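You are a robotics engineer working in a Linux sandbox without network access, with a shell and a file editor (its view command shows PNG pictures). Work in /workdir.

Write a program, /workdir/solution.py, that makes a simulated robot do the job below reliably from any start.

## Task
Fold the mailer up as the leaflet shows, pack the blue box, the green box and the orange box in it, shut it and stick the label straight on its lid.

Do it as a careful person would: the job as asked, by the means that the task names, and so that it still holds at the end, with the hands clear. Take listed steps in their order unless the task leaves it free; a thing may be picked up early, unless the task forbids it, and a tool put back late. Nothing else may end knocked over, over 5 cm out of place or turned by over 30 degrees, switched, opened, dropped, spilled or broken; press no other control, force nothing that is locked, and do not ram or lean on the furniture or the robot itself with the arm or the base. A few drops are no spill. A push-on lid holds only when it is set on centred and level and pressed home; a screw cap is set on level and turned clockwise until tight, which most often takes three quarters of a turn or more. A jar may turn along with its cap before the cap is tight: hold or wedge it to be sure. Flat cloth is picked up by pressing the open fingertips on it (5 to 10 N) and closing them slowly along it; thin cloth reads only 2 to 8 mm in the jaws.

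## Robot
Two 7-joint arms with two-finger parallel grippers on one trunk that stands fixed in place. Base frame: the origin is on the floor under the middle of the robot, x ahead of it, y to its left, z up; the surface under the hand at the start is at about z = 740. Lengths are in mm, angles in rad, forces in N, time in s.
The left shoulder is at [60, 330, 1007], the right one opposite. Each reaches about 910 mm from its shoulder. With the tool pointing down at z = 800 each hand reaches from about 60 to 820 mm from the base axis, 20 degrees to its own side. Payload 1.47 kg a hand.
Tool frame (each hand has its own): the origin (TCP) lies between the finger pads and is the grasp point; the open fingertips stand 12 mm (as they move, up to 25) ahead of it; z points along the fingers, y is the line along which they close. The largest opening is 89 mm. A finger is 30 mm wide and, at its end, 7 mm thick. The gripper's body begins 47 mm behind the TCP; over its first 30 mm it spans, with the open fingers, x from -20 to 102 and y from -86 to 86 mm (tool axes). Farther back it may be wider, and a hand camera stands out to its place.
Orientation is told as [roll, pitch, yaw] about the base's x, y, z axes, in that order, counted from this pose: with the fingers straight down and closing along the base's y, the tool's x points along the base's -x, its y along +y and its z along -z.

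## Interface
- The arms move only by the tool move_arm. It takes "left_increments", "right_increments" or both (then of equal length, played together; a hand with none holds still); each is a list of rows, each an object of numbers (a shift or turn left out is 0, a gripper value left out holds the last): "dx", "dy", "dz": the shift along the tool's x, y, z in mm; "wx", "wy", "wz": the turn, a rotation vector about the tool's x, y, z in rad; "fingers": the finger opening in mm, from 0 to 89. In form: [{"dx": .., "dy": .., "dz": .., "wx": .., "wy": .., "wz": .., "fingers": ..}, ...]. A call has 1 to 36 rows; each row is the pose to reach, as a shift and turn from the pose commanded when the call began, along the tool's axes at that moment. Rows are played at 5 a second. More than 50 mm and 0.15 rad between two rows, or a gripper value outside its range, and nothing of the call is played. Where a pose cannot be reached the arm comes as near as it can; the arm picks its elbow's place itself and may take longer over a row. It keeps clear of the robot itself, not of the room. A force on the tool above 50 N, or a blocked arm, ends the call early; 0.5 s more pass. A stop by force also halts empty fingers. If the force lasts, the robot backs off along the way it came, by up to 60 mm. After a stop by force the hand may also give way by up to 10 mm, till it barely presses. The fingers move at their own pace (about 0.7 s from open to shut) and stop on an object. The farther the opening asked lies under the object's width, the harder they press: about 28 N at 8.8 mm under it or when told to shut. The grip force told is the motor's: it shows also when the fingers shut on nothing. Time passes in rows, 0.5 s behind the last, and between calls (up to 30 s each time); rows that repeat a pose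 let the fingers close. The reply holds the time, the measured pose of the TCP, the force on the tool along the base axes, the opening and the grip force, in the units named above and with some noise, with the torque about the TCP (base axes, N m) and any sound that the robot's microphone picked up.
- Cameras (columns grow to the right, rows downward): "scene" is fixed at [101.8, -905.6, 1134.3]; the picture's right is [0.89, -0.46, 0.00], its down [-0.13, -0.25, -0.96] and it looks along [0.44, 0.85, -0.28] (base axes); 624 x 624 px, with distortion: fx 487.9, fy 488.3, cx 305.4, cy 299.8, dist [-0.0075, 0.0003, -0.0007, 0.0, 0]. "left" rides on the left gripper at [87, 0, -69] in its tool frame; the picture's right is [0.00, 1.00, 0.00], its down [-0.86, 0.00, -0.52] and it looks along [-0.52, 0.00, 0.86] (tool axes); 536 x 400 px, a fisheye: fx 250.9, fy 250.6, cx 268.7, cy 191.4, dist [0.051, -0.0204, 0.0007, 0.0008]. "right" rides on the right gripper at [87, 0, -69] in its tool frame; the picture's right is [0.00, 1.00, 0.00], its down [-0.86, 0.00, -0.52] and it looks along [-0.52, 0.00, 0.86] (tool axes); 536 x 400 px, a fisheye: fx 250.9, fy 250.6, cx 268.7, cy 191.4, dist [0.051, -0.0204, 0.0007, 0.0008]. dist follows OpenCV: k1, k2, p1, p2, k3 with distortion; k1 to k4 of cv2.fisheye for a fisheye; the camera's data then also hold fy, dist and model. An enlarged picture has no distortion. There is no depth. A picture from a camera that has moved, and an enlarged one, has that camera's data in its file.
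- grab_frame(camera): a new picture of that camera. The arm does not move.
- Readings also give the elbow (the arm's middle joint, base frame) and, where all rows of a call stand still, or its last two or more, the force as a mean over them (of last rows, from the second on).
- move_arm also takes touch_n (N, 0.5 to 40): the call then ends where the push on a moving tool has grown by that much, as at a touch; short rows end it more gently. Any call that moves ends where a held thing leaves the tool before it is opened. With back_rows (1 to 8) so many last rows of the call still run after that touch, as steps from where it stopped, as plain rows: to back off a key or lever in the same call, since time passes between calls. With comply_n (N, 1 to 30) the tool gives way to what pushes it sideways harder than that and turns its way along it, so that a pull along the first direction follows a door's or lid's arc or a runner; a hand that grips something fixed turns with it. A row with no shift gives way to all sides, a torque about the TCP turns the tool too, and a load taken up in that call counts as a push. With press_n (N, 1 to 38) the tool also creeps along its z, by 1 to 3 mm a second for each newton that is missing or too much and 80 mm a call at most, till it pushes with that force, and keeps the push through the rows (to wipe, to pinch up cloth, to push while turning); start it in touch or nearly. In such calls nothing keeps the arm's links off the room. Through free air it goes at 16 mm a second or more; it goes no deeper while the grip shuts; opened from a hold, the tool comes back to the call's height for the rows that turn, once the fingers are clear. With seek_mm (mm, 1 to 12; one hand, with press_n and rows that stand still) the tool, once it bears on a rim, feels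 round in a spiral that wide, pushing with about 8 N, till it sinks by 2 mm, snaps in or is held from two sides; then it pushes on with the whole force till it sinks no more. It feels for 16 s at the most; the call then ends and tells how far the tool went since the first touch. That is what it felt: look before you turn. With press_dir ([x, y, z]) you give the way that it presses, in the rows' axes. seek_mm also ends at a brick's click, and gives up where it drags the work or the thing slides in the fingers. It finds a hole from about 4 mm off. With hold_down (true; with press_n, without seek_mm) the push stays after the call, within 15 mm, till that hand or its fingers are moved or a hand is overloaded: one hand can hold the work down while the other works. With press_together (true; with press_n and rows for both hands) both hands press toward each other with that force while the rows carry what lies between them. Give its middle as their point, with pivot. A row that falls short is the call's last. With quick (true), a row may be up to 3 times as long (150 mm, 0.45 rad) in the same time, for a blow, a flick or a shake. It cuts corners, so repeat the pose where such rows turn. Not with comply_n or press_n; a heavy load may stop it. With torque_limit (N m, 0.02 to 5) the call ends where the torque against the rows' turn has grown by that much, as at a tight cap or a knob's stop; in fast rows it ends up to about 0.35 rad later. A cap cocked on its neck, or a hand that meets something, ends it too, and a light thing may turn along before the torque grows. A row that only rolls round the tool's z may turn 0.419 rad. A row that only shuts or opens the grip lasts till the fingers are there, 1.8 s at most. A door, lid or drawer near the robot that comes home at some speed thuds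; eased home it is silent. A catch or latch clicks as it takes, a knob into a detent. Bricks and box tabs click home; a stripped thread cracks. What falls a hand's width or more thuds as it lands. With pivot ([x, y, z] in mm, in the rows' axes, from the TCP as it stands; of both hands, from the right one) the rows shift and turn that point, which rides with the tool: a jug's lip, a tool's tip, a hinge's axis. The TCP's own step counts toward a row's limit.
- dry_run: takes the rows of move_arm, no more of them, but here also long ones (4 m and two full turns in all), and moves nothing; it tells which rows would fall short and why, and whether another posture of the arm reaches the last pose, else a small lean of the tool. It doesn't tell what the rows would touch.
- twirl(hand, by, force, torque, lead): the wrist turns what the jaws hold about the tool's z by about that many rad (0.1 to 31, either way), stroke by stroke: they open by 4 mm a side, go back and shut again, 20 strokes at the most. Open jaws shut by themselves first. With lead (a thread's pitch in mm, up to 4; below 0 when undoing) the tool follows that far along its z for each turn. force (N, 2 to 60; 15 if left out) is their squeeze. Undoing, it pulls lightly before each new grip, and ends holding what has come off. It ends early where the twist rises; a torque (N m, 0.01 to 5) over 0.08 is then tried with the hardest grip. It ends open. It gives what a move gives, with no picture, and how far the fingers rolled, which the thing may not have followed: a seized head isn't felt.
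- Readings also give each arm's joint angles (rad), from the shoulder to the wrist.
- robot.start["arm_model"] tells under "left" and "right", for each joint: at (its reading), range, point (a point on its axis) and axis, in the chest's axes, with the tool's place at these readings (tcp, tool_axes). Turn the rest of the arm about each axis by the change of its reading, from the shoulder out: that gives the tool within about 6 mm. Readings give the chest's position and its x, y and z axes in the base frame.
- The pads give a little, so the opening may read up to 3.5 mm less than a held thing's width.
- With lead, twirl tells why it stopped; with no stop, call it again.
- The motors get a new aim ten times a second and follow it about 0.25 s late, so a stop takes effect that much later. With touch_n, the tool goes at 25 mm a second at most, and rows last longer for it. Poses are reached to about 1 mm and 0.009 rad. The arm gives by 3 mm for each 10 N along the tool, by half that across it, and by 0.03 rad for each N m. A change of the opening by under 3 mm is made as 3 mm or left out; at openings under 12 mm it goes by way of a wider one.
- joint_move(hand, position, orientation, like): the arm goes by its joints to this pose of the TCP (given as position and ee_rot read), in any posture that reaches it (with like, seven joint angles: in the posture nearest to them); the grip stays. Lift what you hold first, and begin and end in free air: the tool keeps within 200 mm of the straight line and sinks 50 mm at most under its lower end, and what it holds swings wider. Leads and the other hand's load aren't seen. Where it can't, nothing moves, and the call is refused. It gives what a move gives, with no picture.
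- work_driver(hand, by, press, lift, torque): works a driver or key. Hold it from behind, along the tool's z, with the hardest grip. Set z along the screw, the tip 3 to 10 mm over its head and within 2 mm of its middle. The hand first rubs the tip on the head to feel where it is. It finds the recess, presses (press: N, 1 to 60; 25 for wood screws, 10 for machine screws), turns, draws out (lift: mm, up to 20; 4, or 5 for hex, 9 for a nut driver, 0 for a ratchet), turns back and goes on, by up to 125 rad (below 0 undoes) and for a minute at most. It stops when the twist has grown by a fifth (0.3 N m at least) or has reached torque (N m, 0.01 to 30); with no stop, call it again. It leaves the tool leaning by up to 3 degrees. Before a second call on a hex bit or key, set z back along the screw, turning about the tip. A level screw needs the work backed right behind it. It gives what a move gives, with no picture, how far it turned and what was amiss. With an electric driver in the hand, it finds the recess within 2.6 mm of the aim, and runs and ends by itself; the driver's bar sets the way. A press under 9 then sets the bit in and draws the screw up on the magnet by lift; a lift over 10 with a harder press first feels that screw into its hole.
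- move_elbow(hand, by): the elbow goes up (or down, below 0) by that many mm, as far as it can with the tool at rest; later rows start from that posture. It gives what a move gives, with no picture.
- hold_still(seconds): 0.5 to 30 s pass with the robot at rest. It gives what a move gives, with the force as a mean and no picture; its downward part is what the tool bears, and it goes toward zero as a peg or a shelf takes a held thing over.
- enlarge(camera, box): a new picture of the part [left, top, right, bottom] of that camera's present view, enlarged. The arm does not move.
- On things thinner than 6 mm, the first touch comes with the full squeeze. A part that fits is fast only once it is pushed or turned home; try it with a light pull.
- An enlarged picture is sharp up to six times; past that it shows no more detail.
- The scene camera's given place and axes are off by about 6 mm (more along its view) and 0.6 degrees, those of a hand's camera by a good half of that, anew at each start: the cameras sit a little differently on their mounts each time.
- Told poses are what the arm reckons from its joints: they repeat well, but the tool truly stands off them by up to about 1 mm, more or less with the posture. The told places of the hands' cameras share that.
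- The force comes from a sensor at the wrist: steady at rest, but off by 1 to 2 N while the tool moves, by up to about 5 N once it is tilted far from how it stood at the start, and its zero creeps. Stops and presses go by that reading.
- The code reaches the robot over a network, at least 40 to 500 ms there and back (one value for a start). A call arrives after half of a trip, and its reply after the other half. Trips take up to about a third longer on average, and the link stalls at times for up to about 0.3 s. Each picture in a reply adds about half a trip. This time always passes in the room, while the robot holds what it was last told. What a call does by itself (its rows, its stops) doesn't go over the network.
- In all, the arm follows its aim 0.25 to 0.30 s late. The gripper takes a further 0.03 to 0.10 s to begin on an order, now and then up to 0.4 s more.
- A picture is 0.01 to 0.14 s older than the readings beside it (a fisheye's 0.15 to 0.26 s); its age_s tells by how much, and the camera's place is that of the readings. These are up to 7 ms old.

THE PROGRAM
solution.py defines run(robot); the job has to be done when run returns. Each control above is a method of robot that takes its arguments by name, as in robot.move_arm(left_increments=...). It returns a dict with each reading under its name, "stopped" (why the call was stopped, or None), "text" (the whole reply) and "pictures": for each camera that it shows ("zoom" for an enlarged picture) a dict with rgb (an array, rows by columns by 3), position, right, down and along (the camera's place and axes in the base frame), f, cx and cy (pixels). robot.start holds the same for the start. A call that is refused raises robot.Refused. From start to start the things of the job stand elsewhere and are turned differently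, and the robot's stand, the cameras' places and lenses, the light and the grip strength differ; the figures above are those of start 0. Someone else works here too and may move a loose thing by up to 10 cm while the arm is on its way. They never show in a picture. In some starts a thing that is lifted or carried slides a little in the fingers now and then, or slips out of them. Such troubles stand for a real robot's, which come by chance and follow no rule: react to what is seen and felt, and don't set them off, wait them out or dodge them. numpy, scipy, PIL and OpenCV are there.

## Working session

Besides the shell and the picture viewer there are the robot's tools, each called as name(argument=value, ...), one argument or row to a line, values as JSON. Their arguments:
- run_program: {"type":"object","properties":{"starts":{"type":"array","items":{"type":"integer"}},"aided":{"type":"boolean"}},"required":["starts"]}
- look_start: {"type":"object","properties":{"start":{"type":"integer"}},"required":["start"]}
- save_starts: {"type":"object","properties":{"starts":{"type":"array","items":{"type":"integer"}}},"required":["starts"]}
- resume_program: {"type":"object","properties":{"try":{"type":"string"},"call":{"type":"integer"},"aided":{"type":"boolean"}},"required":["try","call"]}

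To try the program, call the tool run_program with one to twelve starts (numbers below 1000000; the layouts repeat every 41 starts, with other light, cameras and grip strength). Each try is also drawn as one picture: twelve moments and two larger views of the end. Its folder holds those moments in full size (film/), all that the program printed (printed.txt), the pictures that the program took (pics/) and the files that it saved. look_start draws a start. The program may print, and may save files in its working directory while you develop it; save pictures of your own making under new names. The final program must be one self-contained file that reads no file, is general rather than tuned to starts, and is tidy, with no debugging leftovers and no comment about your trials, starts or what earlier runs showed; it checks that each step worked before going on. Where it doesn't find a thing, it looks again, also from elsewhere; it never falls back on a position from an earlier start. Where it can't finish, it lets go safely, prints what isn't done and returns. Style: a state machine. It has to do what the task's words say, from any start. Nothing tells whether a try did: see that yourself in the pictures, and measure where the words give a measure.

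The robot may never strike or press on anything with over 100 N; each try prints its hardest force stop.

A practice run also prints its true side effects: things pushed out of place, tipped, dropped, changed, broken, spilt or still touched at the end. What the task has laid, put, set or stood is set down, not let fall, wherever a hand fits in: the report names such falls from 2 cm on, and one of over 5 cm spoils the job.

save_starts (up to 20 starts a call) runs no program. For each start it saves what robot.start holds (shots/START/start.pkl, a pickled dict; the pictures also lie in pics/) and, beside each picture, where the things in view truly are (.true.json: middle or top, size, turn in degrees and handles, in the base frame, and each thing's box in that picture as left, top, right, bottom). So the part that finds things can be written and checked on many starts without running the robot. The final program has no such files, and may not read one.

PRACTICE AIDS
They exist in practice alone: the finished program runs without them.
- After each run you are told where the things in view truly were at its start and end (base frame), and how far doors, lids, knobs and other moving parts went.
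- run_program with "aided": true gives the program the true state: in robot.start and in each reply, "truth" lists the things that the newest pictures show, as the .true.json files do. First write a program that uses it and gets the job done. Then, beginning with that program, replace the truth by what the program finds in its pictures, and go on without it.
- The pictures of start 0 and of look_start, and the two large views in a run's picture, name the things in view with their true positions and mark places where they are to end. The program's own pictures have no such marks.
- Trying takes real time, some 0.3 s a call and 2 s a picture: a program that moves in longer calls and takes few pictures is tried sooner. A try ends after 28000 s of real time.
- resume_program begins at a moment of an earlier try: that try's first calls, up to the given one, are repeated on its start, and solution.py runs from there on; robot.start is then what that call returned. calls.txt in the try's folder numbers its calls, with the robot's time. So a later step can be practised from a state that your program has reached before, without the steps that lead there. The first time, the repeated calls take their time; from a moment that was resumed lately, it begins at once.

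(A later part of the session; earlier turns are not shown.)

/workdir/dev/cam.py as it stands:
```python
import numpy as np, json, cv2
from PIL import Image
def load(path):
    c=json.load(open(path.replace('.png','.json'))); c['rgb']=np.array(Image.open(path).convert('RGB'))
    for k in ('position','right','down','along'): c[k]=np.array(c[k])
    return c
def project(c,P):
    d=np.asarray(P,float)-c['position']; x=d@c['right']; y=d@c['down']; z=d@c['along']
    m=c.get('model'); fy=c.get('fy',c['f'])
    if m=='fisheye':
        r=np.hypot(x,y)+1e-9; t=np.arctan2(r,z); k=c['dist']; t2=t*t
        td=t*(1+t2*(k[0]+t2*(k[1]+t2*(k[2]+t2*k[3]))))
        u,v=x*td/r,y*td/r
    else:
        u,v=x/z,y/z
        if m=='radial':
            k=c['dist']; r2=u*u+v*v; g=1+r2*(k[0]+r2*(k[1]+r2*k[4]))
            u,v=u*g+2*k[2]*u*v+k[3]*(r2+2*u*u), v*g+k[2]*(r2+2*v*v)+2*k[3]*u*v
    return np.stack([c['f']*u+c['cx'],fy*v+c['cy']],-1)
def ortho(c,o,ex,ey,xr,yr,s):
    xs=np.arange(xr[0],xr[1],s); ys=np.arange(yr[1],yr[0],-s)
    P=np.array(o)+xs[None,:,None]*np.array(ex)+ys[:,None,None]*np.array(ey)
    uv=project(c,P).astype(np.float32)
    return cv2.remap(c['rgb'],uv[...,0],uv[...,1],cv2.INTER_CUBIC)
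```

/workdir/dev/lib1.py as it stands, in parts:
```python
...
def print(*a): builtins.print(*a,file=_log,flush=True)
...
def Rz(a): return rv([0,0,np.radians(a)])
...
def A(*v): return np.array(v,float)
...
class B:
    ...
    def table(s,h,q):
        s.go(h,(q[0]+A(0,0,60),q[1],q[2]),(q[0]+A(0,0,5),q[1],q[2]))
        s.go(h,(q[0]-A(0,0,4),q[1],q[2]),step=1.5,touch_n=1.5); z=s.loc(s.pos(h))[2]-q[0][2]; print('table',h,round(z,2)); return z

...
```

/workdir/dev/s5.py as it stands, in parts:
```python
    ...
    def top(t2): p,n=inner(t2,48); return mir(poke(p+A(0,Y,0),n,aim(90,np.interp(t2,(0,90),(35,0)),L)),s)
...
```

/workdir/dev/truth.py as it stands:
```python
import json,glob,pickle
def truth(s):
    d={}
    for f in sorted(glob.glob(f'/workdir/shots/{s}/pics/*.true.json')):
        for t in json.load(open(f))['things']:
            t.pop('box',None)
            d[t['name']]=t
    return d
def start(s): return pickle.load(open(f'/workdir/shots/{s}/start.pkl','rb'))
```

View /workdir/dev/o.png

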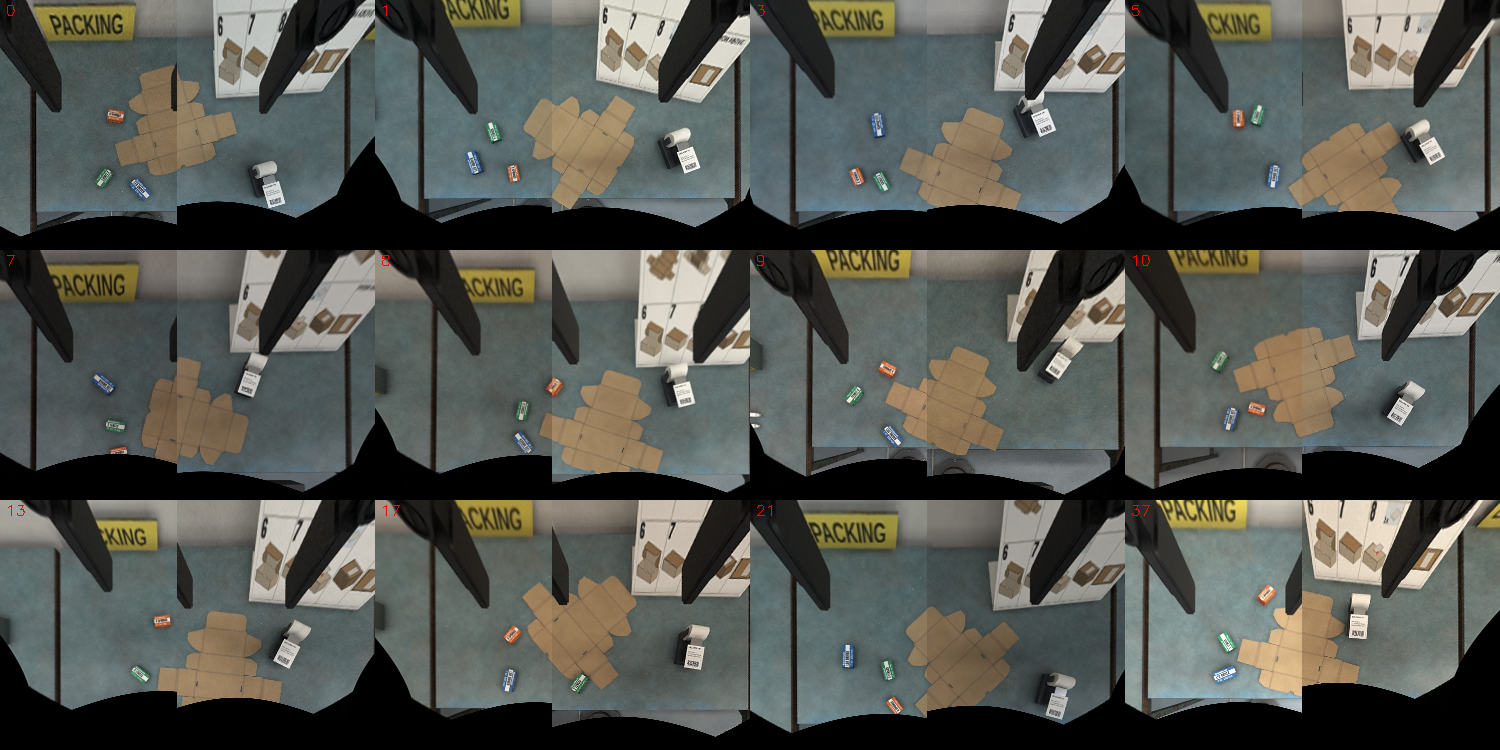

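```bash
cd /workdir/dev; python3 - <<'EOF'
from truth import *
import numpy as np
s0=start(0); print([k for k in s0]); print(s0['arm_model']['right']); print({k:(v if k!='rgb' else v.shape) for k,v in s0['pictures']['left'].items()})
ch=[k for k in s0 if k.startswith('chest')]
for s in range(0,40,3):
    st=start(s); t=truth(s); print(s,st[ch[0]],st['left_position'],st['right_position'],st['left_ee_rot'],[t[b+' box']['foot_top_z'] for b in('blue','green','orange') if b+' box' in t])
print([(s,b,truth(s)[b+' box']['centre']) for s in range(40) for b in('blue','green','orange') if b+' box' in truth(s) and (truth(s)[b+' box']['centre'][2]>749 or truth(s)[b+' box']['centre'][1]<60)])
EOF
```

```text
['stopped', 'text', 'time_s', 'left_position', 'left_ee_rot', 'left_contact_force', 'left_torque', 'left_finger_gap', 'left_finger_force', 'left_joint angles', 'left_elbow', 'right_position', 'right_ee_rot', 'right_contact_force', 'right_torque', 'right_finger_gap', 'right_finger_force', 'right_joint angles', 'right_elbow', 'chest position', 'chest axes', 'pictures', 'arm_model']
{'at': [0.55868, -0.09791, -0.05096, 2.09213, -0.00628, 1.14773, -2.63161], 'range': [[-3.05433, 3.05433], [-2.02458, 2.05949], [-3.05433, 3.05433], [-0.05236, 3.15905], [-3.05433, 3.05433], [-1.65806, 3.10669], [-3.05433, 3.05433]], 'point': [[60.0, -330.0, 0.0], [60.0, -330.0, 0.0], [35.7, -345.2, 291.6], [81.4, -319.8, 296.7], [381.8, -152.1, 226.6], [381.8, -152.1, 226.6], [448.2, -115.0, 129.6]], 'axis': [[0.0, 0.0, 1.0], [-0.5301, 0.848, 0.0], [-0.0829, -0.0518, 0.9952], [-0.4865, 0.8737, 0.005], [0.7955, 0.4453, -0.4109], [-0.4887, 0.8725, -0.0007], [0.0, -0.0008, -1.0]], 'slides': [False, False, False, False, False, False, False], 'tcp': [448.2, -115.2, -20.2], 'tool_axes': [[-1.0, -0.0006, 0.0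], [-0.0006, 1.0, -0.0008], [0.0, -0.0008, -1.0]]}
{'position': array([ 317.4,  285. , 1127.1]), 'right': array([-0.0022,  1.    , -0.0011]), 'down': array([0.8554, 0.0025, 0.5181]), 'along': array([ 5.181e-01,  2.000e-04, -8.554e-01]), 'f': 250.9, 'cx': 268.7, 'cy': 191.4, 'fy': 250.6, 'dist': array([ 0.051 , -0.0204,  0.0007,  0.0008]), 'model': 'fisheye', 'age_s': 0.221, 'rgb': (400, 536, 3)}
0 [0.0, -0.2, 1007.2] [404.5, 284.9, 1057.8] [448.2, -115.2, 986.9] [0.0, 0.0, 0.0] [[740.0, 757.0], [740.0, 756.0], [740.0, 756.0]]
3 [-0.0, -0.2, 1007.1] [429.9, 172.2, 1052.7] [444.2, -129.7, 1035.2] [0.0, -0.001, 0.0] [[740.0, 757.0], [740.0, 756.0], [740.0, 756.0]]
6 [0.1, -0.1, 1007.1] [476.1, 242.2, 1008.3] [435.4, -156.1, 989.8] [0.0, -0.002, -0.001] [[740.0, 757.0], [740.0, 756.0], [740.0, 756.0]]
9 [0.0, -0.2, 1007.0] [427.6, 177.0, 1022.1] [378.2, -103.5, 1074.3] [0.0, 0.0, 0.0] [[740.0, 757.0], [740.0, 756.0], [740.0, 756.0]]
12 [0.1, 0.0, 1007.1] [457.5, 272.4, 973.7] [386.2, -69.3, 1076.4] [0.0, 0.0, -0.002] [[740.0, 757.0], [740.0, 756.0], [740.0, 756.0]]
15 [-0.0, -0.1, 1007.1] [373.8, 272.9, 1066.3] [460.8, -36.5, 1012.3] [0.0, 0.0, 0.0] [[740.0, 757.0], [740.0, 756.0], [740.0, 756.0]]
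18 [-0.1, -0.1, 1007.1] [481.7, 423.1, 972.5] [387.7, -56.4, 1082.7] [0.0, 0.0, 0.0] [[740.0, 757.0], [740.0, 756.0], [740.0, 756.0]]
21 [-0.0, 0.1, 1006.9] [411.5, 212.2, 1044.1] [439.6, -145.1, 1031.5] [0.0, 0.0, 0.0] [[740.0, 757.0], [740.0, 756.0], [740.0, 756.0]]
24 [0.0, 0.1, 1007.0] [424.6, 184.3, 1067.6] [430.8, -168.9, 1022.1] [0.0, 0.0, 0.0] [[740.0, 757.0], [740.0, 756.0], [740.0, 756.0]]
27 [-0.1, 0.0, 1006.9] [439.5, 365.3, 998.3] [390.3, -38.8, 1078.2] [0.0, 0.0, 0.0] [[740.0, 757.0], [740.0, 756.0], [740.0, 756.0]]
30 [0.1, -0.0, 1007.0] [465.2, 262.9, 987.9] [444.2, -130.0, 1049.8] [0.0, -0.003, 0.0] [[740.0, 757.0], [740.0, 756.0], [740.0, 756.0]]
33 [-0.0, -0.1, 1006.9] [426.4, 179.1, 1040.4] [415.9, -203.8, 1032.8] [0.002, 0.0, -0.002] [[740.0, 757.0], [740.0, 756.0], [740.0, 756.0]]
36 [0.2, 0.0, 1006.9] [445.8, 123.1, 1056.6] [467.6, -308.1, 997.6] [0.0, 0.002, 0.002] [[740.0, 757.0], [740.0, 756.0], [740.0, 756.0]]
39 [-0.1, 0.2, 1006.9] [433.5, 162.0, 1009.1] [450.2, -248.9, 975.2] [0.0, 0.0, 0.0] [[740.0, 757.0], [740.0, 756.0], [740.0, 756.0]]
[(8, 'orange', [554.0, 38.0, 748.0]), (17, 'green', [367.0, -65.0, 748.0]), (32, 'green', [344.0, 53.0, 748.0]), (36, 'orange', [485.0, 51.0, 748.0])]
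```

```bash
cd /workdir/dev; cat > t10.py <<'EOF'
from cam import *
from truth import *
from geo import Rz,A
np.set_printoptions(precision=2,suppress=True,linewidth=200)
def col(c,P):
    u=project(c,P).astype(int); m=(u[:,0]>=0)&(u[:,0]<536)&(u[:,1]>=0)&(u[:,1]<400); u=u[m]
    return c['rgb'][u[:,1],u[:,0]].astype(float)
f=lambda v:np.c_[np.log((v[:,0]+2)/(v[:,1]+2)),np.log((v[:,2]+2)/(v[:,1]+2)),v[:,1]]
rng=np.random.default_rng(0); tiles=[]
for s in range(0,40,2):
    t=truth(s); m=t['mailer']
    for h in ('left','right')[s//2%2:][:1]:
        c=load(f'/workdir/shots/{s}/pics/000_{h}.png')
        card=col(c,A(*m['centre'])+np.c_[rng.uniform(-80,80,300),rng.uniform(-100,200,300),np.zeros(300)]@Rz(m['yaw']).T)
        tab=col(c,np.c_[rng.uniform(380,750,900),rng.uniform(-500,500,900),np.full(900,740)])
        T=np.median(f(tab),0); 
        print(s,h[0],'table',T,'sd',np.median(abs(f(tab)-T),0)*1.5,'card-table',np.median(f(card),0)-T*[1,1,0],'body',np.median(f(c['rgb'][385:395,200:330].reshape(-1,3).astype(float)),0)-T*[1,1,0])
    if s<16:
        c=load(f'/workdir/shots/{s}/pics/000_left.png'); row=[]
        for b in ('blue','green','orange'):
            B=t[b+' box']; R=Rz(B['yaw']); row.append(ortho(c,A(*B['centre'][:2],756),R[:,0],R[:,1],(-60,60),(-40,40),0.8))
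        tiles.append(np.hstack(row))
Image.fromarray(np.vstack([np.hstack(tiles[i:i+2]) for i in range(0,8,2)])).save('o.png')
EOF
python3 t10.py
```

```text
0 l table [-0.12 -0.01 90.  ] sd [ 0.07  0.04 12.  ] card-table [  0.29  -0.26 109.  ] body [  0.1    0.02 162.  ]
2 r table [-0.04 -0.07 98.  ] sd [ 0.06  0.03 12.  ] card-table [  0.29  -0.27 111.  ] body [  0.1    0.02 147.  ]
4 l table [ -0.04  -0.08 122.  ] sd [ 0.17  0.06 18.  ] card-table [  0.19  -0.25 132.  ] body [  0.01   0.04 153.  ]
6 r table [-0.16 -0.03 84.  ] sd [0.06 0.03 7.5 ] card-table [ 0.3  -0.28 92.  ] body [  0.1    0.03 104.  ]
8 l table [-0.07 -0.04 93.  ] sd [0.05 0.02 9.  ] card-table [  0.3   -0.28 101.  ] body [  0.11   0.01 154.  ]
10 r table [ -0.1    0.01 113.  ] sd [ 0.07  0.03 18.  ] card-table [  0.27  -0.27 133.  ] body [  0.09   0.01 132.  ]
12 l table [ -0.15   0.03 117.  ] sd [ 0.07  0.03 15.  ] card-table [  0.28  -0.27 137.  ] body [  0.11   0.01 173.  ]
14 r table [ -0.06  -0.08 143.  ] sd [ 0.05  0.02 13.5 ] card-table [  0.27  -0.27 163.  ] body [  0.09   0.03 211.  ]
16 l table [ -0.09  -0.05 109.  ] sd [ 0.09  0.04 15.  ] card-table [  0.27  -0.27 125.  ] body [  0.09   0.02 149.  ]
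18 r table [-0.05 -0.06 95.  ] sd [ 0.06  0.03 12.  ] card-table [  0.29  -0.27 109.  ] body [  0.1    0.01 136.  ]
20 l table [ -0.09  -0.04 104.  ] sd [ 0.07  0.03 15.  ] card-table [  0.28  -0.27 123.  ] body [  0.1    0.01 143.  ]
22 r table [ -0.08  -0.04 114.  ] sd [ 0.07  0.03 15.  ] card-table [  0.27  -0.27 136.  ] body [  0.1   0.  114. ]
24 l table [ -0.07  -0.04 192.  ] sd [ 0.08  0.03 30.  ] card-table [  0.23  -0.25 214.  ] body [  0.07   0.02 245.  ]
26 r table [ -0.11   0.01 115.  ] sd [ 0.07  0.03 15.  ] card-table [  0.27  -0.27 139.  ] body [  0.1    0.02 180.  ]
28 l table [-0.1  -0.02 95.  ] sd [ 0.05  0.03 10.5 ] card-table [  0.29  -0.27 113.  ] body [  0.1    0.02 146.  ]
30 r table [ -0.07  -0.03 115.  ] sd [ 0.06  0.03 16.5 ] card-table [  0.27  -0.27 135.  ] body [  0.09   0.02 163.  ]
32 l table [ -0.08  -0.07 111.  ] sd [ 0.06  0.02 15.  ] card-table [  0.26  -0.28 136.  ] body [  0.1    0.02 180.  ]
34 r table [-0.15 -0.01 92.  ] sd [0.05 0.02 9.  ] card-table [  0.3   -0.28 106.  ] body [  0.11  -0.   139.  ]
36 l table [-0.11  0.01 92.  ] sd [ 0.08  0.06 10.5 ] card-table [  0.29  -0.27 107.  ] body [  0.11   0.01 145.  ]
38 r table [ -0.07  -0.09 127.  ] sd [ 0.06  0.02 19.5 ] card-table [  0.27  -0.28 146.  ] body [  0.1    0.02 147.  ]
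```

View /workdir/dev/o.png

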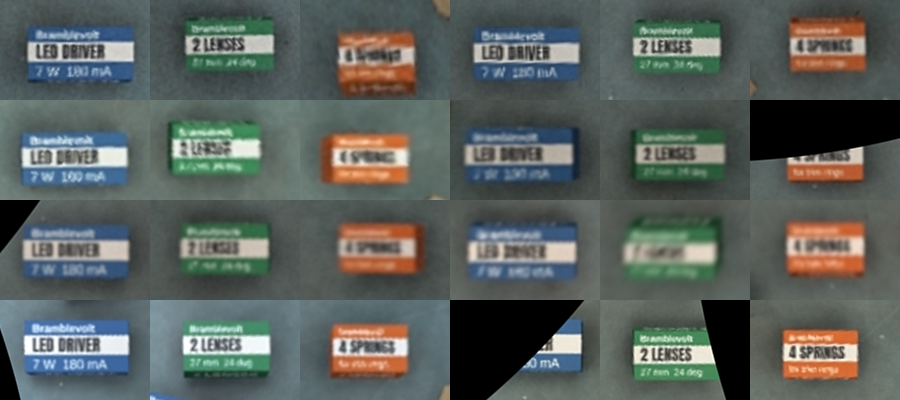

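```bash
mkdir -p /workdir/dev/src; cd /workdir/dev/src; cat > a_core.py <<'EOF'
"""Fold a one-piece mailer, pack three boxes in it, shut it and label it.

Lengths are in mm and angles in degrees (joint angles in rad). The table frame is the base
frame lowered onto the table top. The mailer frame has its origin under the middle of the
mailer's base, x to the right and y toward the lid; `side` is +1 for right and -1 for left.
"""
import itertools
from typing import NamedTuple

import cv2
import numpy as np
from scipy.optimize import least_squares
from scipy.spatial.transform import Rotation

TABLE_Z = 740.0
TRAVEL_Z = 320.0
HAND = {1: 'right', -1: 'left'}
SIDE = {'right': 1, 'left': -1}
OTHER = {'right': 'left', 'left': 'right'}


class Trouble(Exception):
    """A step did not work out."""


# ---------------------------------------------------------------- geometry

def vec(*v):
    return np.array(v, float)


def sin(a):
    return np.sin(np.radians(a))


def cos(a):
    return np.cos(np.radians(a))


def wrap(a):
    return (a + 180) % 360 - 180


def turn(axis, angle):
    return Rotation.from_rotvec(np.radians(angle) * np.asarray(axis, float)).as_matrix()


X, Y, Z = np.eye(3)
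DOWN = np.diag([-1.0, 1, -1])


class Pose(NamedTuple):
    """Place and axes of a tool, and its finger opening."""
    p: np.ndarray
    R: np.ndarray
    gap: float

    def shift(self, *d):
        return self._replace(p=self.p + d)

    def up(self, d):
        return self.shift(0, 0, d)

    def above(self, z=TRAVEL_Z):
        return self.up(max(0, z - self.p[2]))

    def back(self, d):
        return self.shift(*-d * self.R[:, 2])

    def jaws(self, gap):
        return self._replace(gap=gap)

    def about(self, centre, R):
        return Pose(centre + R @ (self.p - centre), R @ self.R, self.gap)

    def on(self, side):
        """The pose itself for the right side, its mirror image for the left."""
        flip = np.diag([side, 1.0, 1])
        return Pose(flip @ self.p, flip @ self.R @ np.diag([1.0, side, 1]), self.gap)


class Frame(NamedTuple):
    """A frame that lies on the table."""
    x: float
    y: float
    yaw: float

    @property
    def R(self):
        return turn(Z, self.yaw)

    @property
    def origin(self):
        return vec(self.x, self.y, 0)

    def points(self, points):
        return np.asarray(points, float) @ self.R.T + self.origin

    def local(self, points):
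        return (points - self.origin) @ self.R

    def out(self, pose):
        return Pose(self.points(pose.p), self.R @ pose.R, pose.gap)

    def into(self, pose):
        return Pose(self.local(pose.p), self.R.T @ pose.R, pose.gap)

    def toward(self, other, share):
        return Frame(*(np.array(self) + share * (np.array(other) - self)))

    def off(self, other):
        """Distance and turn between two frames."""
        return np.hypot(self.x - other.x, self.y - other.y), abs(wrap(self.yaw - other.yaw))


TABLE = Frame(0, 0, 0)


def between(a, b, step, angle):
    """How many rows of at most that step and angle (rad) lead from pose a to pose b."""
    swing = Rotation.from_matrix(b.R @ a.R.T).magnitude()
    return max(1, int(np.ceil(max(np.linalg.norm(b.p - a.p) / step, swing / angle) - 1e-6)))


def blend(a, b, count):
    swing = Rotation.from_matrix(b.R @ a.R.T).as_rotvec()
    shares = np.arange(1, count + 1) / count
    return [Pose(a.p + (b.p - a.p) * k, Rotation.from_rotvec(swing * k).as_matrix() @ a.R, b.gap) for k in shares]


# ---------------------------------------------------------------- the gripper

def reach(gap):
    """How far the fingertips stand ahead of the TCP."""
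    return np.sqrt(55 ** 2 - (gap / 2 - 9.03) ** 2) - 30


def aim(camera, lean_x=0.0, lean_y=0.0):
    """Tool axes: fingers down, camera toward -x turned by `camera`, the hand's top leaning toward +x and +y."""
    return turn(X, -lean_y) @ turn(Y, lean_x) @ turn(Z, camera) @ DOWN


def leaning(bearing, lean, camera):
    """Tool axes with the hand's top leaning toward a bearing."""
    return turn((-sin(bearing), cos(bearing), 0), lean) @ turn(Z, camera) @ DOWN


def tips(point, R, gap=0.0, pad=None):
    """Pose with the middle between the fingertips at a point, or the tip of the pad that lies toward `pad`."""
    across = 0 if pad is None else np.sign(R[:, 1] @ pad) * gap / 2
    return Pose(point - R @ vec(0, across, reach(gap)), R, gap)


FINGERS = np.array([(sx * x, sy * y, -z) for sx in (1, -1) for sy in (1, -1) for x, y, z in
                    [(12, 6, 0)] + [(16, 6, z) for z in range(4, 46)] + [(8.5, 11.5, z) for z in range(5, 46)]])


def poke(point, normal, R):
    """Pose in which the shut fingers' ends touch the plane through a point; the normal looks at the hand."""
    ends = FINGERS[FINGERS[:, 2] >= -5] @ R.T
    return tips(point - normal * (ends @ normal).min(), R)


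def stroke(edge, along, normal, depth, R):
    """Pose in which the shut fingers touch a flap's face, `depth` in from its free edge."""
    body = FINGERS @ R.T
    return tips(edge - along * depth + normal * (1.5 - (body[body @ along <= depth] @ normal).min()), R)


# ---------------------------------------------------------------- the arms

SHOULDER = vec(60, -330, 1007 - TABLE_Z)
JOINTS = np.array([(0, 0, 0), (0, 0, 0), (0, 0, 293), (52.5, 0, 293), (-25, 0, 635.5), (-25, 0, 635.5), (-101, 0, 732.5)])
TCP, TOOL_AXES = vec(-101, 0, 882.4), np.diag([-1.0, -1, 1])
LOWEST, HIGHEST = vec(-3.05, -2.02, -3.05, -0.05, -3.05, -1.65, -3.05), vec(3.05, 2.05, 3.05, 3.15, 3.05, 3.1, 3.05)
MIRROR = np.diag([1.0, -1, 1])
RADII = vec(*[60] * 3, *[55] * 9, *[48] * 3, 45, 45, 30)
SEEDS = np.array([(*upper, 2, *wrist, roll)
                  for upper in ((-1.1, 1, 1.3), (-0.4, 0.6, 1), (0.5, 0.3, 0), (1.3, 0.6, -0.8))
                  for wrist in ((0, 0.8), (1.6, 0.9), (-1.6, 0.9), (1.6, -0.9), (-1.6, -0.9), (0, -0.6))
                  for roll in (-2, 0, 2)])


def chain(Q):
    """Tool place and axes, joint axes and joint points of the right arm, for each row of joint angles."""
    R, t = np.tile(np.eye(3), (len(Q), 1, 1)), SHOULDER
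    axes, points = np.empty((2, len(Q), 7, 3))
    for i, joint in enumerate(JOINTS):
        k, u, v = (1, 2, 0) if i % 2 else (2, 0, 1)
        axes[:, i], points[:, i] = R[:, :, k], R @ joint + t
        c, s = np.cos(Q[:, i, None]), np.sin(Q[:, i, None])
        R[:, :, u], R[:, :, v] = R[:, :, u] * c + R[:, :, v] * s, R[:, :, v] * c - R[:, :, u] * s
        t = points[:, i] - R @ joint
    return R @ TCP + t, R @ TOOL_AXES, axes, points


def solve(Q, pose, rounds):
    """Bring each posture to the pose by the least joint motion; also tells by how much each falls short."""
    for i in range(rounds + 1):
        p, R, axes, points = chain(Q)
        error = np.c_[(pose.p - p) / 300, Rotation.from_matrix(pose.R @ R.transpose(0, 2, 1)).as_rotvec()]
        if i == rounds:
            return Q, 300 * np.linalg.norm(error, axis=1)
        J = np.concatenate([np.cross(axes, p[:, None] - points) / 300, axes], 2)
        step = (J @ np.linalg.solve(J.transpose(0, 2, 1) @ J + 1e-3 * np.eye(6), error[..., None]))[..., 0]
        Q = np.clip(Q + step * np.minimum(1, 0.4 / (abs(step).max(1, keepdims=True) + 1e-9)), LOWEST, HIGHEST)


def balls(Q):
    """Centres of the balls (RADII) that stand for an arm, from its foot to its camera."""
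    p, R, axes, points = chain(Q)
    shoulder, elbow, wrist = points[:, 0], points[:, 3], points[:, 4]
    bend, flange = wrist - 200 * axes[:, 4], points[:, 6] - 97 * axes[:, 6]
    links = ((shoulder - 267 * Z, shoulder, (0.3, 0.65, 1)), (shoulder, elbow, (0.3, 0.55, 0.8, 1)),
             (elbow, bend, (0.5, 1)), (bend, wrist, (0.33, 0.66, 1)), (flange, p, (0, 0.2, 0.4, 0.6)))
    centres = [a + (b - a) * k for a, b, shares in links for k in shares]
    return np.stack(centres + [p - 75 * R[:, :, 2], p + R @ vec(92, 0, -80)], 1)


def strain(Q, short, other):
    """How badly each posture suits: out of reach, near joint limits, itself, the other arm or the table."""
    def room(a, ra, b, rb):
        return (np.linalg.norm(a[:, :, None] - b[:, None], axis=-1) - ra[:, None] - rb).min((1, 2))

    def over(value, limit):
        return np.maximum(0, value - limit)

    arm = balls(Q)
    own = room(arm[:, 10:], RADII[10:], arm[:, :6], RADII[:6])
    mate = room(arm[:, 3:14], RADII[3:14], other[None], RADII)
    height = (arm[:, 4:12, 2] - RADII[4:12]).min(1)
    return (np.minimum(short, 60) + 12 * over(0.35, np.minimum(Q - LOWEST, HIGHEST - Q)).sum(1)
            + over(40, own) / 5 + over(50, mate) / 8 + over(150, height) / 30
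            + over(abs(Q[:, 2]), 1) / 2 + over(abs(Q[:, 4]), 1.2) / 2 + over(-0.4, Q[:, 1]) * 2)


def postures(hand, path, other, now=None):
    """Postures at the path's first pose and the strain of following it from each.

    `other` holds the other arm's joint angles. With `now`, the first posture is the one that rows lead to.
    """
    if hand == 'left':
        path = [Pose(MIRROR @ q.p, MIRROR @ q.R @ MIRROR, q.gap) for q in path]
    other = balls(np.array([other]))[0] @ MIRROR

    def follow(Q, poses):
        worst = np.zeros(len(Q))
        for a, b in zip([poses[0], *poses], poses):
            for pose in blend(a, b, between(a, b, 50, 0.2)):
                Q, short = solve(Q, pose, 4)
                worst = np.maximum(worst, strain(Q, short, other))
        return Q, worst

    first, lead = solve(SEEDS, path[0], 30)[0], np.zeros(1)
    if now is not None:
        p, R, _, _ = chain(np.array([now]))
        led, lead = follow(np.array([now]), [Pose(p[0], R[0], 0), path[0]])
        first = np.vstack([led, first])
    cost = follow(first, path)[1]
    cost[0] = max(cost[0], lead[0])
    return first, cost


class Hands:
    """Moves the two hands through poses that are given in `frame`."""

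    def __init__(self, robot):
        self.robot, self.frame = robot, TABLE
        self.reply = robot.start if 'left_position' in robot.start else robot.hold_still(seconds=0.5)
        self.aim = {hand: self.read(hand) for hand in OTHER}
        self.trust = dict.fromkeys(OTHER, 2)
        self.clicks = 0

    def read(self, hand):
        """The measured pose in the table frame."""
        R = Rotation.from_euler('xyz', self.reply[hand + '_ee_rot']).as_matrix() @ DOWN
        return Pose(self.reply[hand + '_position'] - TABLE_Z * Z, R, self.gap(hand))

    def gap(self, hand):
        return self.reply[hand + '_finger_gap']

    def joints(self, hand):
        return self.reply[hand + '_joint angles']

    def force(self, hand):
        return self.frame.R.T @ self.reply[hand + '_contact_force']

    def at(self, hand):
        """The commanded pose."""
        return self.frame.into(self.aim[hand])

    def place(self, hand):
        """The measured pose."""
        return self.frame.into(self.read(hand))

    def adopt(self, hand):
        self.aim[hand], self.trust[hand] = self.read(hand).jaws(self.aim[hand].gap), 0

    def track(self, hand):
        """Rows count from the commanded pose, which is never told: correct its estimate whenever the hand is free."""
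        aim, now = self.aim[hand], self.read(hand)
        if np.linalg.norm(self.force(hand)) < 3:
            shift, swing = now.p - aim.p, Rotation.from_matrix(now.R @ aim.R.T).as_rotvec()
            lost = np.linalg.norm(shift) > 4 or np.linalg.norm(swing) > 0.05
            if lost or now.p[2] > 100:
                self.trust[hand] = 1 if lost else min(self.trust[hand] + 1, 8)
                k = 1 / self.trust[hand]
                self.aim[hand] = Pose(aim.p + k * shift, Rotation.from_rotvec(k * swing).as_matrix() @ aim.R, aim.gap)

    def send(self, rows, **options):
        """One call of move_arm; tells how many rows were played, or 0 when a touch ended it."""
        for hand, poses in rows.items():
            p, R, _ = self.aim[hand]
            options[hand + '_increments'] = [
                dict(zip(('dx', 'dy', 'dz', 'wx', 'wy', 'wz', 'fingers'), map(float, (
                    *R.T @ (q.p - p), *Rotation.from_matrix(R.T @ q.R).as_rotvec(), np.clip(q.gap, 0, 89)))))
                for q in poses]
        self.reply = self.robot.move_arm(**options)
        text, stop = self.reply['text'], self.reply['stopped'] or ''
        self.clicks += 'click' in text
        for hand, poses in rows.items():
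            self.aim[hand] = poses[-1]
            if stop or 'out of reach' in text:
                self.adopt(hand)
            else:
                self.track(hand)
        if 'left the tool' in stop:
            return int(stop.split('row ')[1].split()[0])
        if 'as was asked' in stop:
            return 0
        if stop:
            raise Trouble('the arm was stopped: ' + stop)
        for hand, poses in rows.items():
            if np.linalg.norm(self.aim[hand].p - poses[-1].p) > 12 and 'out of reach' in text:
                raise Trouble(f'the {hand} hand cannot reach')
        return len(poses)

    def play(self, paths, step=40, angle=0.13, **options):
        """Lead hands through their poses together; tells whether a touch ended it."""
        rows, last = {hand: [] for hand in paths}, dict(self.aim)
        for i in range(max(map(len, paths.values()))):
            goal = {hand: self.frame.out(path[min(i, len(path) - 1)]) for hand, path in paths.items()}
            count = max(between(last[hand], goal[hand], step, angle) for hand in paths)
            for hand in paths:
                rows[hand] += blend(last[hand], goal[hand], count)
            last = goal
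        while all(rows.values()):
            played = self.send({hand: poses[:36] for hand, poses in rows.items()}, **options)
            if not played:
                return True
            rows = {hand: poses[played:] for hand, poses in rows.items()}
            for hand, poses in rows.items():
                if poses and between(self.aim[hand], poses[0], 49, 0.145) > 1:
                    poses[:1] = blend(self.aim[hand], poses[0], between(self.aim[hand], poses[0], step, angle))
        return False

    def go(self, hand, *poses, **options):
        return self.play({hand: poses}, **options)

    def grip(self, hand, gap):
        self.go(hand, *[self.at(hand).jaws(gap)] * 3)
        return self.gap(hand)

    def wait(self, seconds):
        self.reply = self.robot.hold_still(seconds=seconds)

    def effort(self, hand, path, other=None):
        """The least strain with which a hand can follow a path, and the posture for it."""
        other = self.joints(OTHER[hand]) if other is None else other
        Q, cost = postures(hand, [self.frame.out(q) for q in path], other)
        return cost.min(), Q[cost.argmin()]

    def fly(self, hand, pose, *later):
        """Go over the top to a pose, in a posture that suits the poses to come."""
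        if self.aim[hand].p[2] < TRAVEL_Z - 5:
            self.go(hand, self.at(hand).above())
        path = [self.frame.out(q) for q in (pose.above(), pose, *later)]
        Q, cost = postures(hand, path, self.joints(OTHER[hand]), self.joints(hand))
        if cost[0] > cost.min() + 0.7:
            for like in Q[np.argsort(cost)[:6]]:
                try:
                    self.reply = self.robot.joint_move(
                        hand=hand, position=(path[0].p + TABLE_Z * Z).tolist(), like=like.tolist(),
                        orientation=Rotation.from_matrix(path[0].R @ DOWN).as_euler('xyz').tolist())
                except self.robot.Refused:
                    continue
                self.adopt(hand)
                break
        self.go(hand, pose.above(), pose, step=48)

    def feel(self, hand, pose, depth=4):
        """Come down on a surface; tells by how much it lies above the pose."""
        self.go(hand, pose.up(30), pose.up(5))
        self.go(hand, pose.up(-depth), step=1.5, touch_n=1.5)
        return self.place(hand).p[2] - pose.p[2]

    def press(self, hand, pose, force):
        """From a pose that about touches, bear down with about that force."""
        self.go(hand, pose.up(6), pose.up(6))
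        idle, depth = self.force(hand)[2], force / 4
        for _ in range(4):
            self.go(hand, pose.up(-depth), step=4)
            missing = force - (self.force(hand)[2] - idle)
            if missing < 0.15 * force:
                return
            depth += min(missing / 2.2, 7)
        raise Trouble('nothing bears the hand')
EOF
cat > b_sight.py <<'EOF'


# ---------------------------------------------------------------- the mailer's blank

def rectangle(x0, x1, y0, y1):
    return [(x0, y0), (x1, y0), (x1, y1), (x0, y1)]


def make_panels():
    """name: (parent, point on the hinge, hinge axis, outline in the flat blank)."""
    ear = np.array([(90, 54.3), (133.5, 54.3), (137.5, 58.3), (137.5, 103.5), (112.5, 118), (90, 119.3)])
    wing = np.array([(82, 125), (91, 126), (100, 129), (113, 136), (126, 148), (143, 167), (143, 193), (82, 214)])
    inner = np.array([(171, -48.7), (239.5, -45.8), (239.5, 45.8), (171, 48.7)])
    tuck = [(-78, 222.1), (78, 222.1), (78, 270), (73, 281), (62, 286), (-62, 286), (-73, 281), (-78, 270)]
    panels = {'base': (None, (0, 0), X, rectangle(-93.2, 93.2, -51.5, 51.5)),
              'front': ('base', (0, -51.5), -X, rectangle(-90, 90, -122.2, -51.5)),
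              'back': ('base', (0, 51.5), X, rectangle(-90, 90, 51.5, 122.4)),
              'lid': ('back', (0, 122.4), X, rectangle(-82, 82, 122.4, 222.1)),
              'tuck': ('lid', (0, 222.1), X, tuck)}
    for side, hand in HAND.items():
        for name, parent, hinge, outline in (
                ('front ear', 'front', 90, ear * (1, -1)), ('back ear', 'back', 90, ear), ('wing', 'lid', 82, wing),
                ('outer', 'base', 93.2, rectangle(93.2, 164.3, -52.8, 52.8)),
                ('top', hand + ' outer', 164.3, rectangle(164.3, 171, -48.7, 48.7)), ('inner', hand + ' top', 171, inner)):
            panels[f'{hand} {name}'] = (parent, (side * hinge, 0), -side * Y, np.array(outline) * (side, 1))
    return panels


def sample_outline(outline, spacing=5):
    """Points along a convex outline, the outward normals there, and which of them are clear of the corners."""
    outline = np.c_[outline, np.full(len(outline), 1.5)]
    points, normals, clear = [], [], []
    for a, b in zip(outline, np.roll(outline, -1, 0)):
        length = np.linalg.norm(b - a)
        normal = np.cross(b - a, Z) / length
        for k in np.linspace(0, 1, int(length / spacing) + 1, endpoint=False):
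            points.append(a + (b - a) * k)
            normals.append(normal * np.sign(normal @ (a - outline.mean(0))))
            clear.append(min(k, 1 - k) * length > 3)
    return np.array(points), np.array(normals), np.array(clear)


PANELS = make_panels()
EDGES = {name: sample_outline(panel[3]) for name, panel in PANELS.items()}


def fold(angles):
    """Each panel's turn and shift from its place in the flat blank."""
    placed = {None: (np.eye(3), np.zeros(3))}
    for name, (parent, point, axis, _) in PANELS.items():
        R, t = placed[parent]
        if angles.get(name):
            hinge, bend = vec(*point, 1.5), turn(axis, angles[name])
            R, t = R @ bend, t + R @ (hinge - bend @ hinge)
        placed[name] = R, t
    return placed


def outlines(angles):
    placed = fold(angles)
    return {name: points @ placed[name][0].T + placed[name][1] for name, (points, _, _) in EDGES.items()}


# ---------------------------------------------------------------- pictures

CAMERA_PLACE = vec(87, 0, -69)
CAMERA_AXES = np.array([(0, 1, 0), (-0.855, 0, -0.518), (-0.518, 0, 0.855)])
MOUNT_SPREAD = vec(4, 4, 4, 0.006, 0.006, 0.006)


def lookup(image, pixels, fill=0):
    flat = pixels.reshape(-1, pixels.shape[-2], 2).astype(np.float32)
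    found = cv2.remap(image.astype(np.float32), flat, None, cv2.INTER_LINEAR, borderValue=fill)
    return found.reshape(pixels.shape[:-1])


class View:
    """A hand camera's picture, white-balanced on the gripper's own body and sorted by colour."""

    def __init__(self, picture, hand, gap, mount):
        self.hand, self.mount = hand, mount
        self.place = picture['position'] - TABLE_Z * Z
        self.axes = np.array([picture[key] for key in ('right', 'down', 'along')])
        self.focal, self.centre = vec(picture['f'], picture['fy']), vec(picture['cx'], picture['cy'])
        self.dist = picture['dist']
        rgb = cv2.GaussianBlur(picture['rgb'].astype(np.float32), (0, 0), 0.7) + 2
        body = rgb[-25:, 140:-140].reshape(-1, 3)
        log = np.log(rgb / np.median(body / body[:, 1:2], 0))
        self.grey = np.exp(log.mean(2))
        self.red, self.blue = log[..., 0] - log[..., 1], log[..., 2] - log[..., 1]
        self.valid = self.open_field(gap)
        self.table = self.valid & self.near(-0.11, -0.02, 0.085)
        self.level = np.median(self.grey[self.table]) if self.table.any() else 100
        self.table &= (self.grey > 0.45 * self.level) & (self.grey < 1.7 * self.level)
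        self.card = self.valid & self.near(0.19, -0.30, 0.16)

    def near(self, red, blue, spread):
        return np.hypot(self.red - red, self.blue - blue) < spread

    def open_field(self, gap):
        """The part of the picture that neither the lens's rim nor the gripper hides."""
        mask = np.zeros(self.grey.shape, np.uint8)
        cv2.circle(mask, tuple(self.centre.astype(int).tolist()), 262, 1, -1)
        tip = reach(gap)
        parts = [[(x, side * y, z) for x in (-17, 17) for y, z in (
            (gap / 2 - 1, tip + 1), (gap / 2 + 13, tip + 1), (gap / 2 + 14, tip - 30), (gap / 2 - 1, tip - 50),
            (gap / 2 + 36, tip - 50), (gap / 2 + 36, -70), (12, -70))] for side in (1, -1)]
        parts.append([(x, y, z) for x in (-22, 22) for y in np.linspace(-50, 50, 7) for z in (-45, -90)])
        for part in parts:
            pixels = self.lens((np.array(part) - CAMERA_PLACE) @ CAMERA_AXES.T)
            cv2.fillConvexPoly(mask, cv2.convexHull(pixels.astype(np.int32)), 0)
        return mask > 0

    def lens(self, rays):
        radius = np.hypot(rays[..., 0], rays[..., 1]) + 1e-9
        angle = np.minimum(np.arctan2(radius, rays[..., 2]), 1.7)
        bent = angle * np.polyval([*self.dist[::-1], 1], angle ** 2)
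        return rays[..., :2] * (bent / radius)[..., None] * self.focal + self.centre

    def project(self, points, mount=None):
        """Pixels of points in the table frame; `mount` corrects the camera's told place and axes."""
        mount = self.mount if mount is None else mount
        rays = (points - self.place) @ self.axes.T - mount[:3]
        return self.lens(rays - np.cross(mount[3:], rays))

    def flat(self, image, grid, z=0.0):
        """An image's values at a grid of places on a level plane."""
        return lookup(image, self.project(grid + z * Z))


class Map:
    """A square grid over the table."""

    def __init__(self, x0, x1, y0, y1, cell):
        self.corner, self.cell = vec(x0, y0), cell
        x, y = np.meshgrid(np.arange(x0, x1, cell), np.arange(y0, y1, cell))
        self.grid = np.stack([x, y, 0 * x], -1).astype(float)

    def cells(self, points):
        return (points[..., :2] - self.corner) / self.cell

    def paint(self, polygons):
        image = np.zeros(self.grid.shape[:2], np.uint8)
        for polygon in polygons:
            cv2.fillPoly(image, [np.round(self.cells(polygon) * 16).astype(np.int32)], 1, shift=4)
        return image

    def match(self, evidence, stencil, yaws):
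        """The frame at which a stencil (a function of the yaw, centred) best fits the evidence, and its score."""
        best = -np.inf, None
        for yaw in yaws:
            kernel = stencil(yaw).astype(np.float32)
            score = cv2.filter2D(evidence.astype(np.float32), -1, kernel / abs(kernel).sum(), borderType=cv2.BORDER_CONSTANT)
            if score.max() > best[0]:
                best = score.max(), Frame(*self.grid.reshape(-1, 3)[score.argmax(), :2], yaw)
        return best


def crossings(profile, offsets, level):
    """Where each profile (a row) falls through its level, nearest to offset 0; nan where it does not."""
    high = profile - level
    falls = (high[:, :-1] > 0) & (high[:, 1:] <= 0)
    spots = offsets[:-1] + (offsets[1] - offsets[0]) * high[:, :-1] / np.where(falls, high[:, :-1] - high[:, 1:], 1)
    spots = np.where(falls, spots, np.inf)
    found = spots[np.arange(len(spots)), abs(spots).argmin(1)]
    return np.where(np.isfinite(found), found, np.nan)


def unit(v):
    return v / (np.linalg.norm(v, axis=-1, keepdims=True) + 1e-9)


# ---------------------------------------------------------------- finding the mailer

def spot_mailer(views, angles, guess=None):
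    """The mailer's rough place, from its silhouette as the cameras throw it on the table."""
    area, stamp = Map(100, 950, -600, 600, 5), Map(-400, 401, -400, 400.1, 5)
    evidence = np.clip(sum(view.flat(2.0 * view.card - view.valid, area.grid) for view in views), -1, 1)
    shapes = list(outlines(angles).values())
    eye = views[0].place - (guess or Frame(*views[0].place[:2], 0)).origin

    def stencil(yaw):
        turned = [shape @ turn(Z, yaw).T for shape in shapes]
        inside = stamp.paint([eye + (p - eye) * eye[2] / np.maximum(eye[2] - p[:, 2:], 80) for p in turned])
        ring = cv2.dilate(inside, np.ones((9, 9), np.uint8)) - inside
        return inside / inside.sum() - ring / ring.sum()

    return area.match(evidence, stencil, np.arange(-180, 180, 4) if guess is None else guess.yaw + np.arange(-24, 25, 3))


def mailer_edges(view, frame, angles, span):
    """Points of the blank that show against the table, with where the picture has them and their normals there."""
    placed, found = fold(angles), []
    cover = np.zeros(view.card.shape, np.uint8)
    for shape in outlines(angles).values():
        cv2.fillPoly(cover, [np.round(view.project(frame.points(shape)) * 16).astype(np.int32)], 1, shift=4)
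    offsets = np.arange(-span, span + 0.1, 0.5)
    for name, (points, normals, clear) in EDGES.items():
        R, t = placed[name]

        def pixels(p):
            return view.project(frame.points(p @ R.T + t))

        points, normals = points[clear], normals[clear]
        middle = pixels(points)
        along = unit(pixels(points + np.cross(normals, Z)) - middle)
        out = np.c_[along[:, 1], -along[:, 0]]
        out *= np.sign(((pixels(points + normals) - middle) * out).sum(1))[:, None]
        points = points + 1.5 * Z * np.sign(((pixels(points + Z) - middle) * out).sum(1))[:, None]
        middle = pixels(points)
        spot = crossings(lookup(view.red - view.blue, middle[:, None] + offsets[:, None] * out[:, None]), offsets, 0.2)
        edge = middle + np.nan_to_num(spot)[:, None] * out
        good = (np.isfinite(spot) & (lookup(cover, middle + 3 * out) + lookup(cover, middle + 6 * out) == 0)
                & (lookup(view.card, edge - 3.5 * out) > 0.5) & (lookup(view.table, edge + 4 * out) > 0.3))
        if good.any():
            found.append((view, name, points[good], edge[good], out[good]))
    return found


def fit_mailer(views, frame, angles, free=(), calibrate=False):
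    """Refine the mailer's place, the `free` hinge angles and, if asked, the cameras' mounts, on its edges.

    Gives the place, the angles and the number of edge points that agree.
    """
    mounts = {view.hand: view.mount for view in views} if calibrate else {}
    expected = vec(*[angles.get(name, 0) for name in free])
    state = np.r_[frame, 0, expected, np.ravel(list(mounts.values()))]

    def unpack(state):
        return (Frame(*state[:3]), {**angles, **dict(zip(free, state[4:]))},
                dict(zip(mounts, state[4 + len(free):].reshape(-1, 6))))

    def misses(state, edges):
        frame, angles, trial = unpack(state)
        placed, errors = fold(angles), []
        for view in views:
            mine = [edge for edge in edges if edge[0] is view]
            if mine:
                points = np.vstack([p @ placed[name][0].T + placed[name][1] for _, name, p, _, _ in mine])
                seen, out = (np.vstack([edge[i] for edge in mine]) for i in (3, 4))
                errors.append(((view.project(frame.points(points), trial.get(view.hand)) - seen) * out).sum(1) + state[3])
        return np.concatenate(errors)

    def residuals(state, edges, scale):
        errors = misses(state, edges) / scale
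        return np.r_[np.sign(errors) * np.sqrt(np.log1p(errors ** 2)), 3 * state[3], (state[4:4 + len(free)] - expected) / 15,
                     (state[4 + len(free):].reshape(-1, 6) / MOUNT_SPREAD).ravel()]

    for span, scale in ((14, 4), (8, 2), (5, 1), (3.5, 0.7)):
        edges = [edge for view in views for edge in mailer_edges(view, *unpack(state)[:2], span)]
        if sum(len(edge[2]) for edge in edges) < 20:
            return frame, angles, 0
        state = least_squares(residuals, state, args=(edges, scale), x_scale='jac', max_nfev=12).x
        for hand, mount in unpack(state)[2].items():
            mounts[hand][:] = mount
    return (*unpack(state)[:2], int((abs(misses(state, edges)) < 1.2).sum()))
EOF
cd ..; cat > src.py <<'EOF'
import glob
def source(): return ''.join(open(f).read() for f in sorted(glob.glob('/workdir/dev/src/*.py')))
exec(source())
import json, pickle, time
from PIL import Image
from truth import truth, start
def pic(path):
    c=json.load(open(path.replace('.png','.json'))); c['rgb']=np.array(Image.open(path).convert('RGB'))
    for k in ('position','right','down','along','dist'): c[k]=np.array(c[k])
    return c
def r1(v): return np.round(np.array(v,float),1).tolist()
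def save(ims,cols,path='/workdir/dev/o.png'):
    ims=list(ims)
    while len(ims)%cols: ims.append(ims[0]*0)
    Image.fromarray(np.vstack([np.hstack(ims[i:i+cols]) for i in range(0,len(ims),cols)]).astype(np.uint8)).save(path)
EOF
cat > v1.py <<'EOF'
from src import *
ims=[]
for s in range(40):
    st=start(s); V=[View(st['pictures'][h],h,89,np.zeros(6)) for h in ('left','right')]
    t0=time.time(); sc,f=spot_mailer(V,{}); t1=time.time(); g,_,n=fit_mailer(V,f,{},calibrate=True); m=truth(s)['mailer']
    print(s,r1(sc*100),r1(np.array(g)-[*m['centre'][:2],m['yaw']]),n,r1([t1-t0,time.time()-t1]),end=' | ' if s%2==0 else '\n')
    if s in (1,7,24):
        for v,h in zip(V,('left','right')):
            im=st['pictures'][h]['rgb'].copy(); im[~v.valid]//=2; im[v.table,1]=200; im[v.card,0]=255; ims.append(im)
save(ims,2)
EOF
python3 v1.py
```

```text
0 89.6 [-2.4, 1.0, 0.4] 514 [0.6, 0.4] | 1 94.7 [-2.8, -1.9, 0.4] 524 [0.5, 0.4]
2 84.7 [-2.7, -1.2, -0.1] 498 [0.5, 0.4] | 3 86.7 [-3.1, 1.6, 0.2] 391 [0.5, 0.4]
4 89.4 [-2.3, -2.0, 0.1] 558 [0.5, 0.4] | 5 80.6 [-4.0, -1.1, -0.1] 432 [0.6, 0.4]
6 89.0 [3.4, -0.8, 0.1] 471 [0.6, 0.4] | 7 87.5 [-0.9, -1.0, 0.5] 450 [0.5, 0.4]
8 85.8 [-2.4, -3.9, -0.0] 451 [0.5, 0.4] | 9 91.4 [-1.0, -1.3, -0.2] 552 [0.6, 0.4]
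10 94.5 [1.1, -1.0, -0.4] 544 [0.6, 0.6] | 11 87.7 [2.1, 0.2, 0.4] 499 [0.6, 0.5]
12 91.8 [0.1, -0.6, 0.0] 517 [0.6, 0.5] | 13 74.8 [-0.2, 0.1, -0.6] 403 [0.6, 0.5]
14 91.7 [-3.5, 0.9, -0.4] 495 [0.5, 0.4] | 15 91.0 [-2.7, 0.6, -0.4] 521 [0.5, 0.4]
16 81.7 [-4.3, -0.7, -0.0] 432 [0.5, 0.4] | 17 94.4 [1.0, -1.5, 0.4] 484 [0.5, 0.4]
18 81.1 [3.2, -3.8, 0.3] 491 [0.6, 0.5] | 19 95.0 [-0.2, 0.1, 0.4] 545 [0.7, 0.4]
20 92.5 [0.7, -0.3, -0.3] 518 [0.6, 0.5] | 21 93.1 [-3.8, -1.9, -0.3] 530 [0.6, 0.4]
22 93.4 [-3.6, -3.3, -0.7] 537 [0.6, 0.4] | 23 91.8 [-2.3, -1.7, 0.5] 495 [0.6, 0.5]
24 90.4 [-0.1, 3.5, -0.1] 532 [0.6, 0.4] | 25 90.8 [-2.5, -3.5, 0.3] 500 [0.6, 0.5]
26 89.3 [-0.8, -2.5, -0.8] 541 [0.6, 0.4] | 27 90.7 [2.2, 1.8, -0.1] 491 [0.5, 0.4]
28 91.5 [-1.0, 0.3, -0.5] 541 [0.6, 0.5] | 29 89.1 [-1.6, -0.3, -0.3] 504 [0.6, 0.5]
30 87.0 [-1.0, -0.1, -0.1] 433 [0.6, 0.4] | 31 89.6 [1.8, 0.6, 0.3] 561 [0.5, 0.5]
32 90.4 [0.9, -0.6, -0.3] 522 [0.6, 0.4] | 33 92.0 [1.0, -1.2, 0.3] 537 [0.6, 0.4]
34 85.2 [1.3, -1.4, -0.2] 469 [0.6, 0.4] | 35 92.6 [-0.9, -1.6, 0.0] 511 [0.6, 0.4]
36 88.1 [-1.6, -1.1, 0.2] 486 [0.6, 0.5] | 37 87.9 [-2.4, -1.7, 0.4] 441 [0.6, 0.5]
38 90.6 [-0.2, -0.1, -0.2] 553 [0.5, 0.5] | 39 77.7 [-3.4, 0.6, -0.6] 410 [0.6, 0.5]
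```

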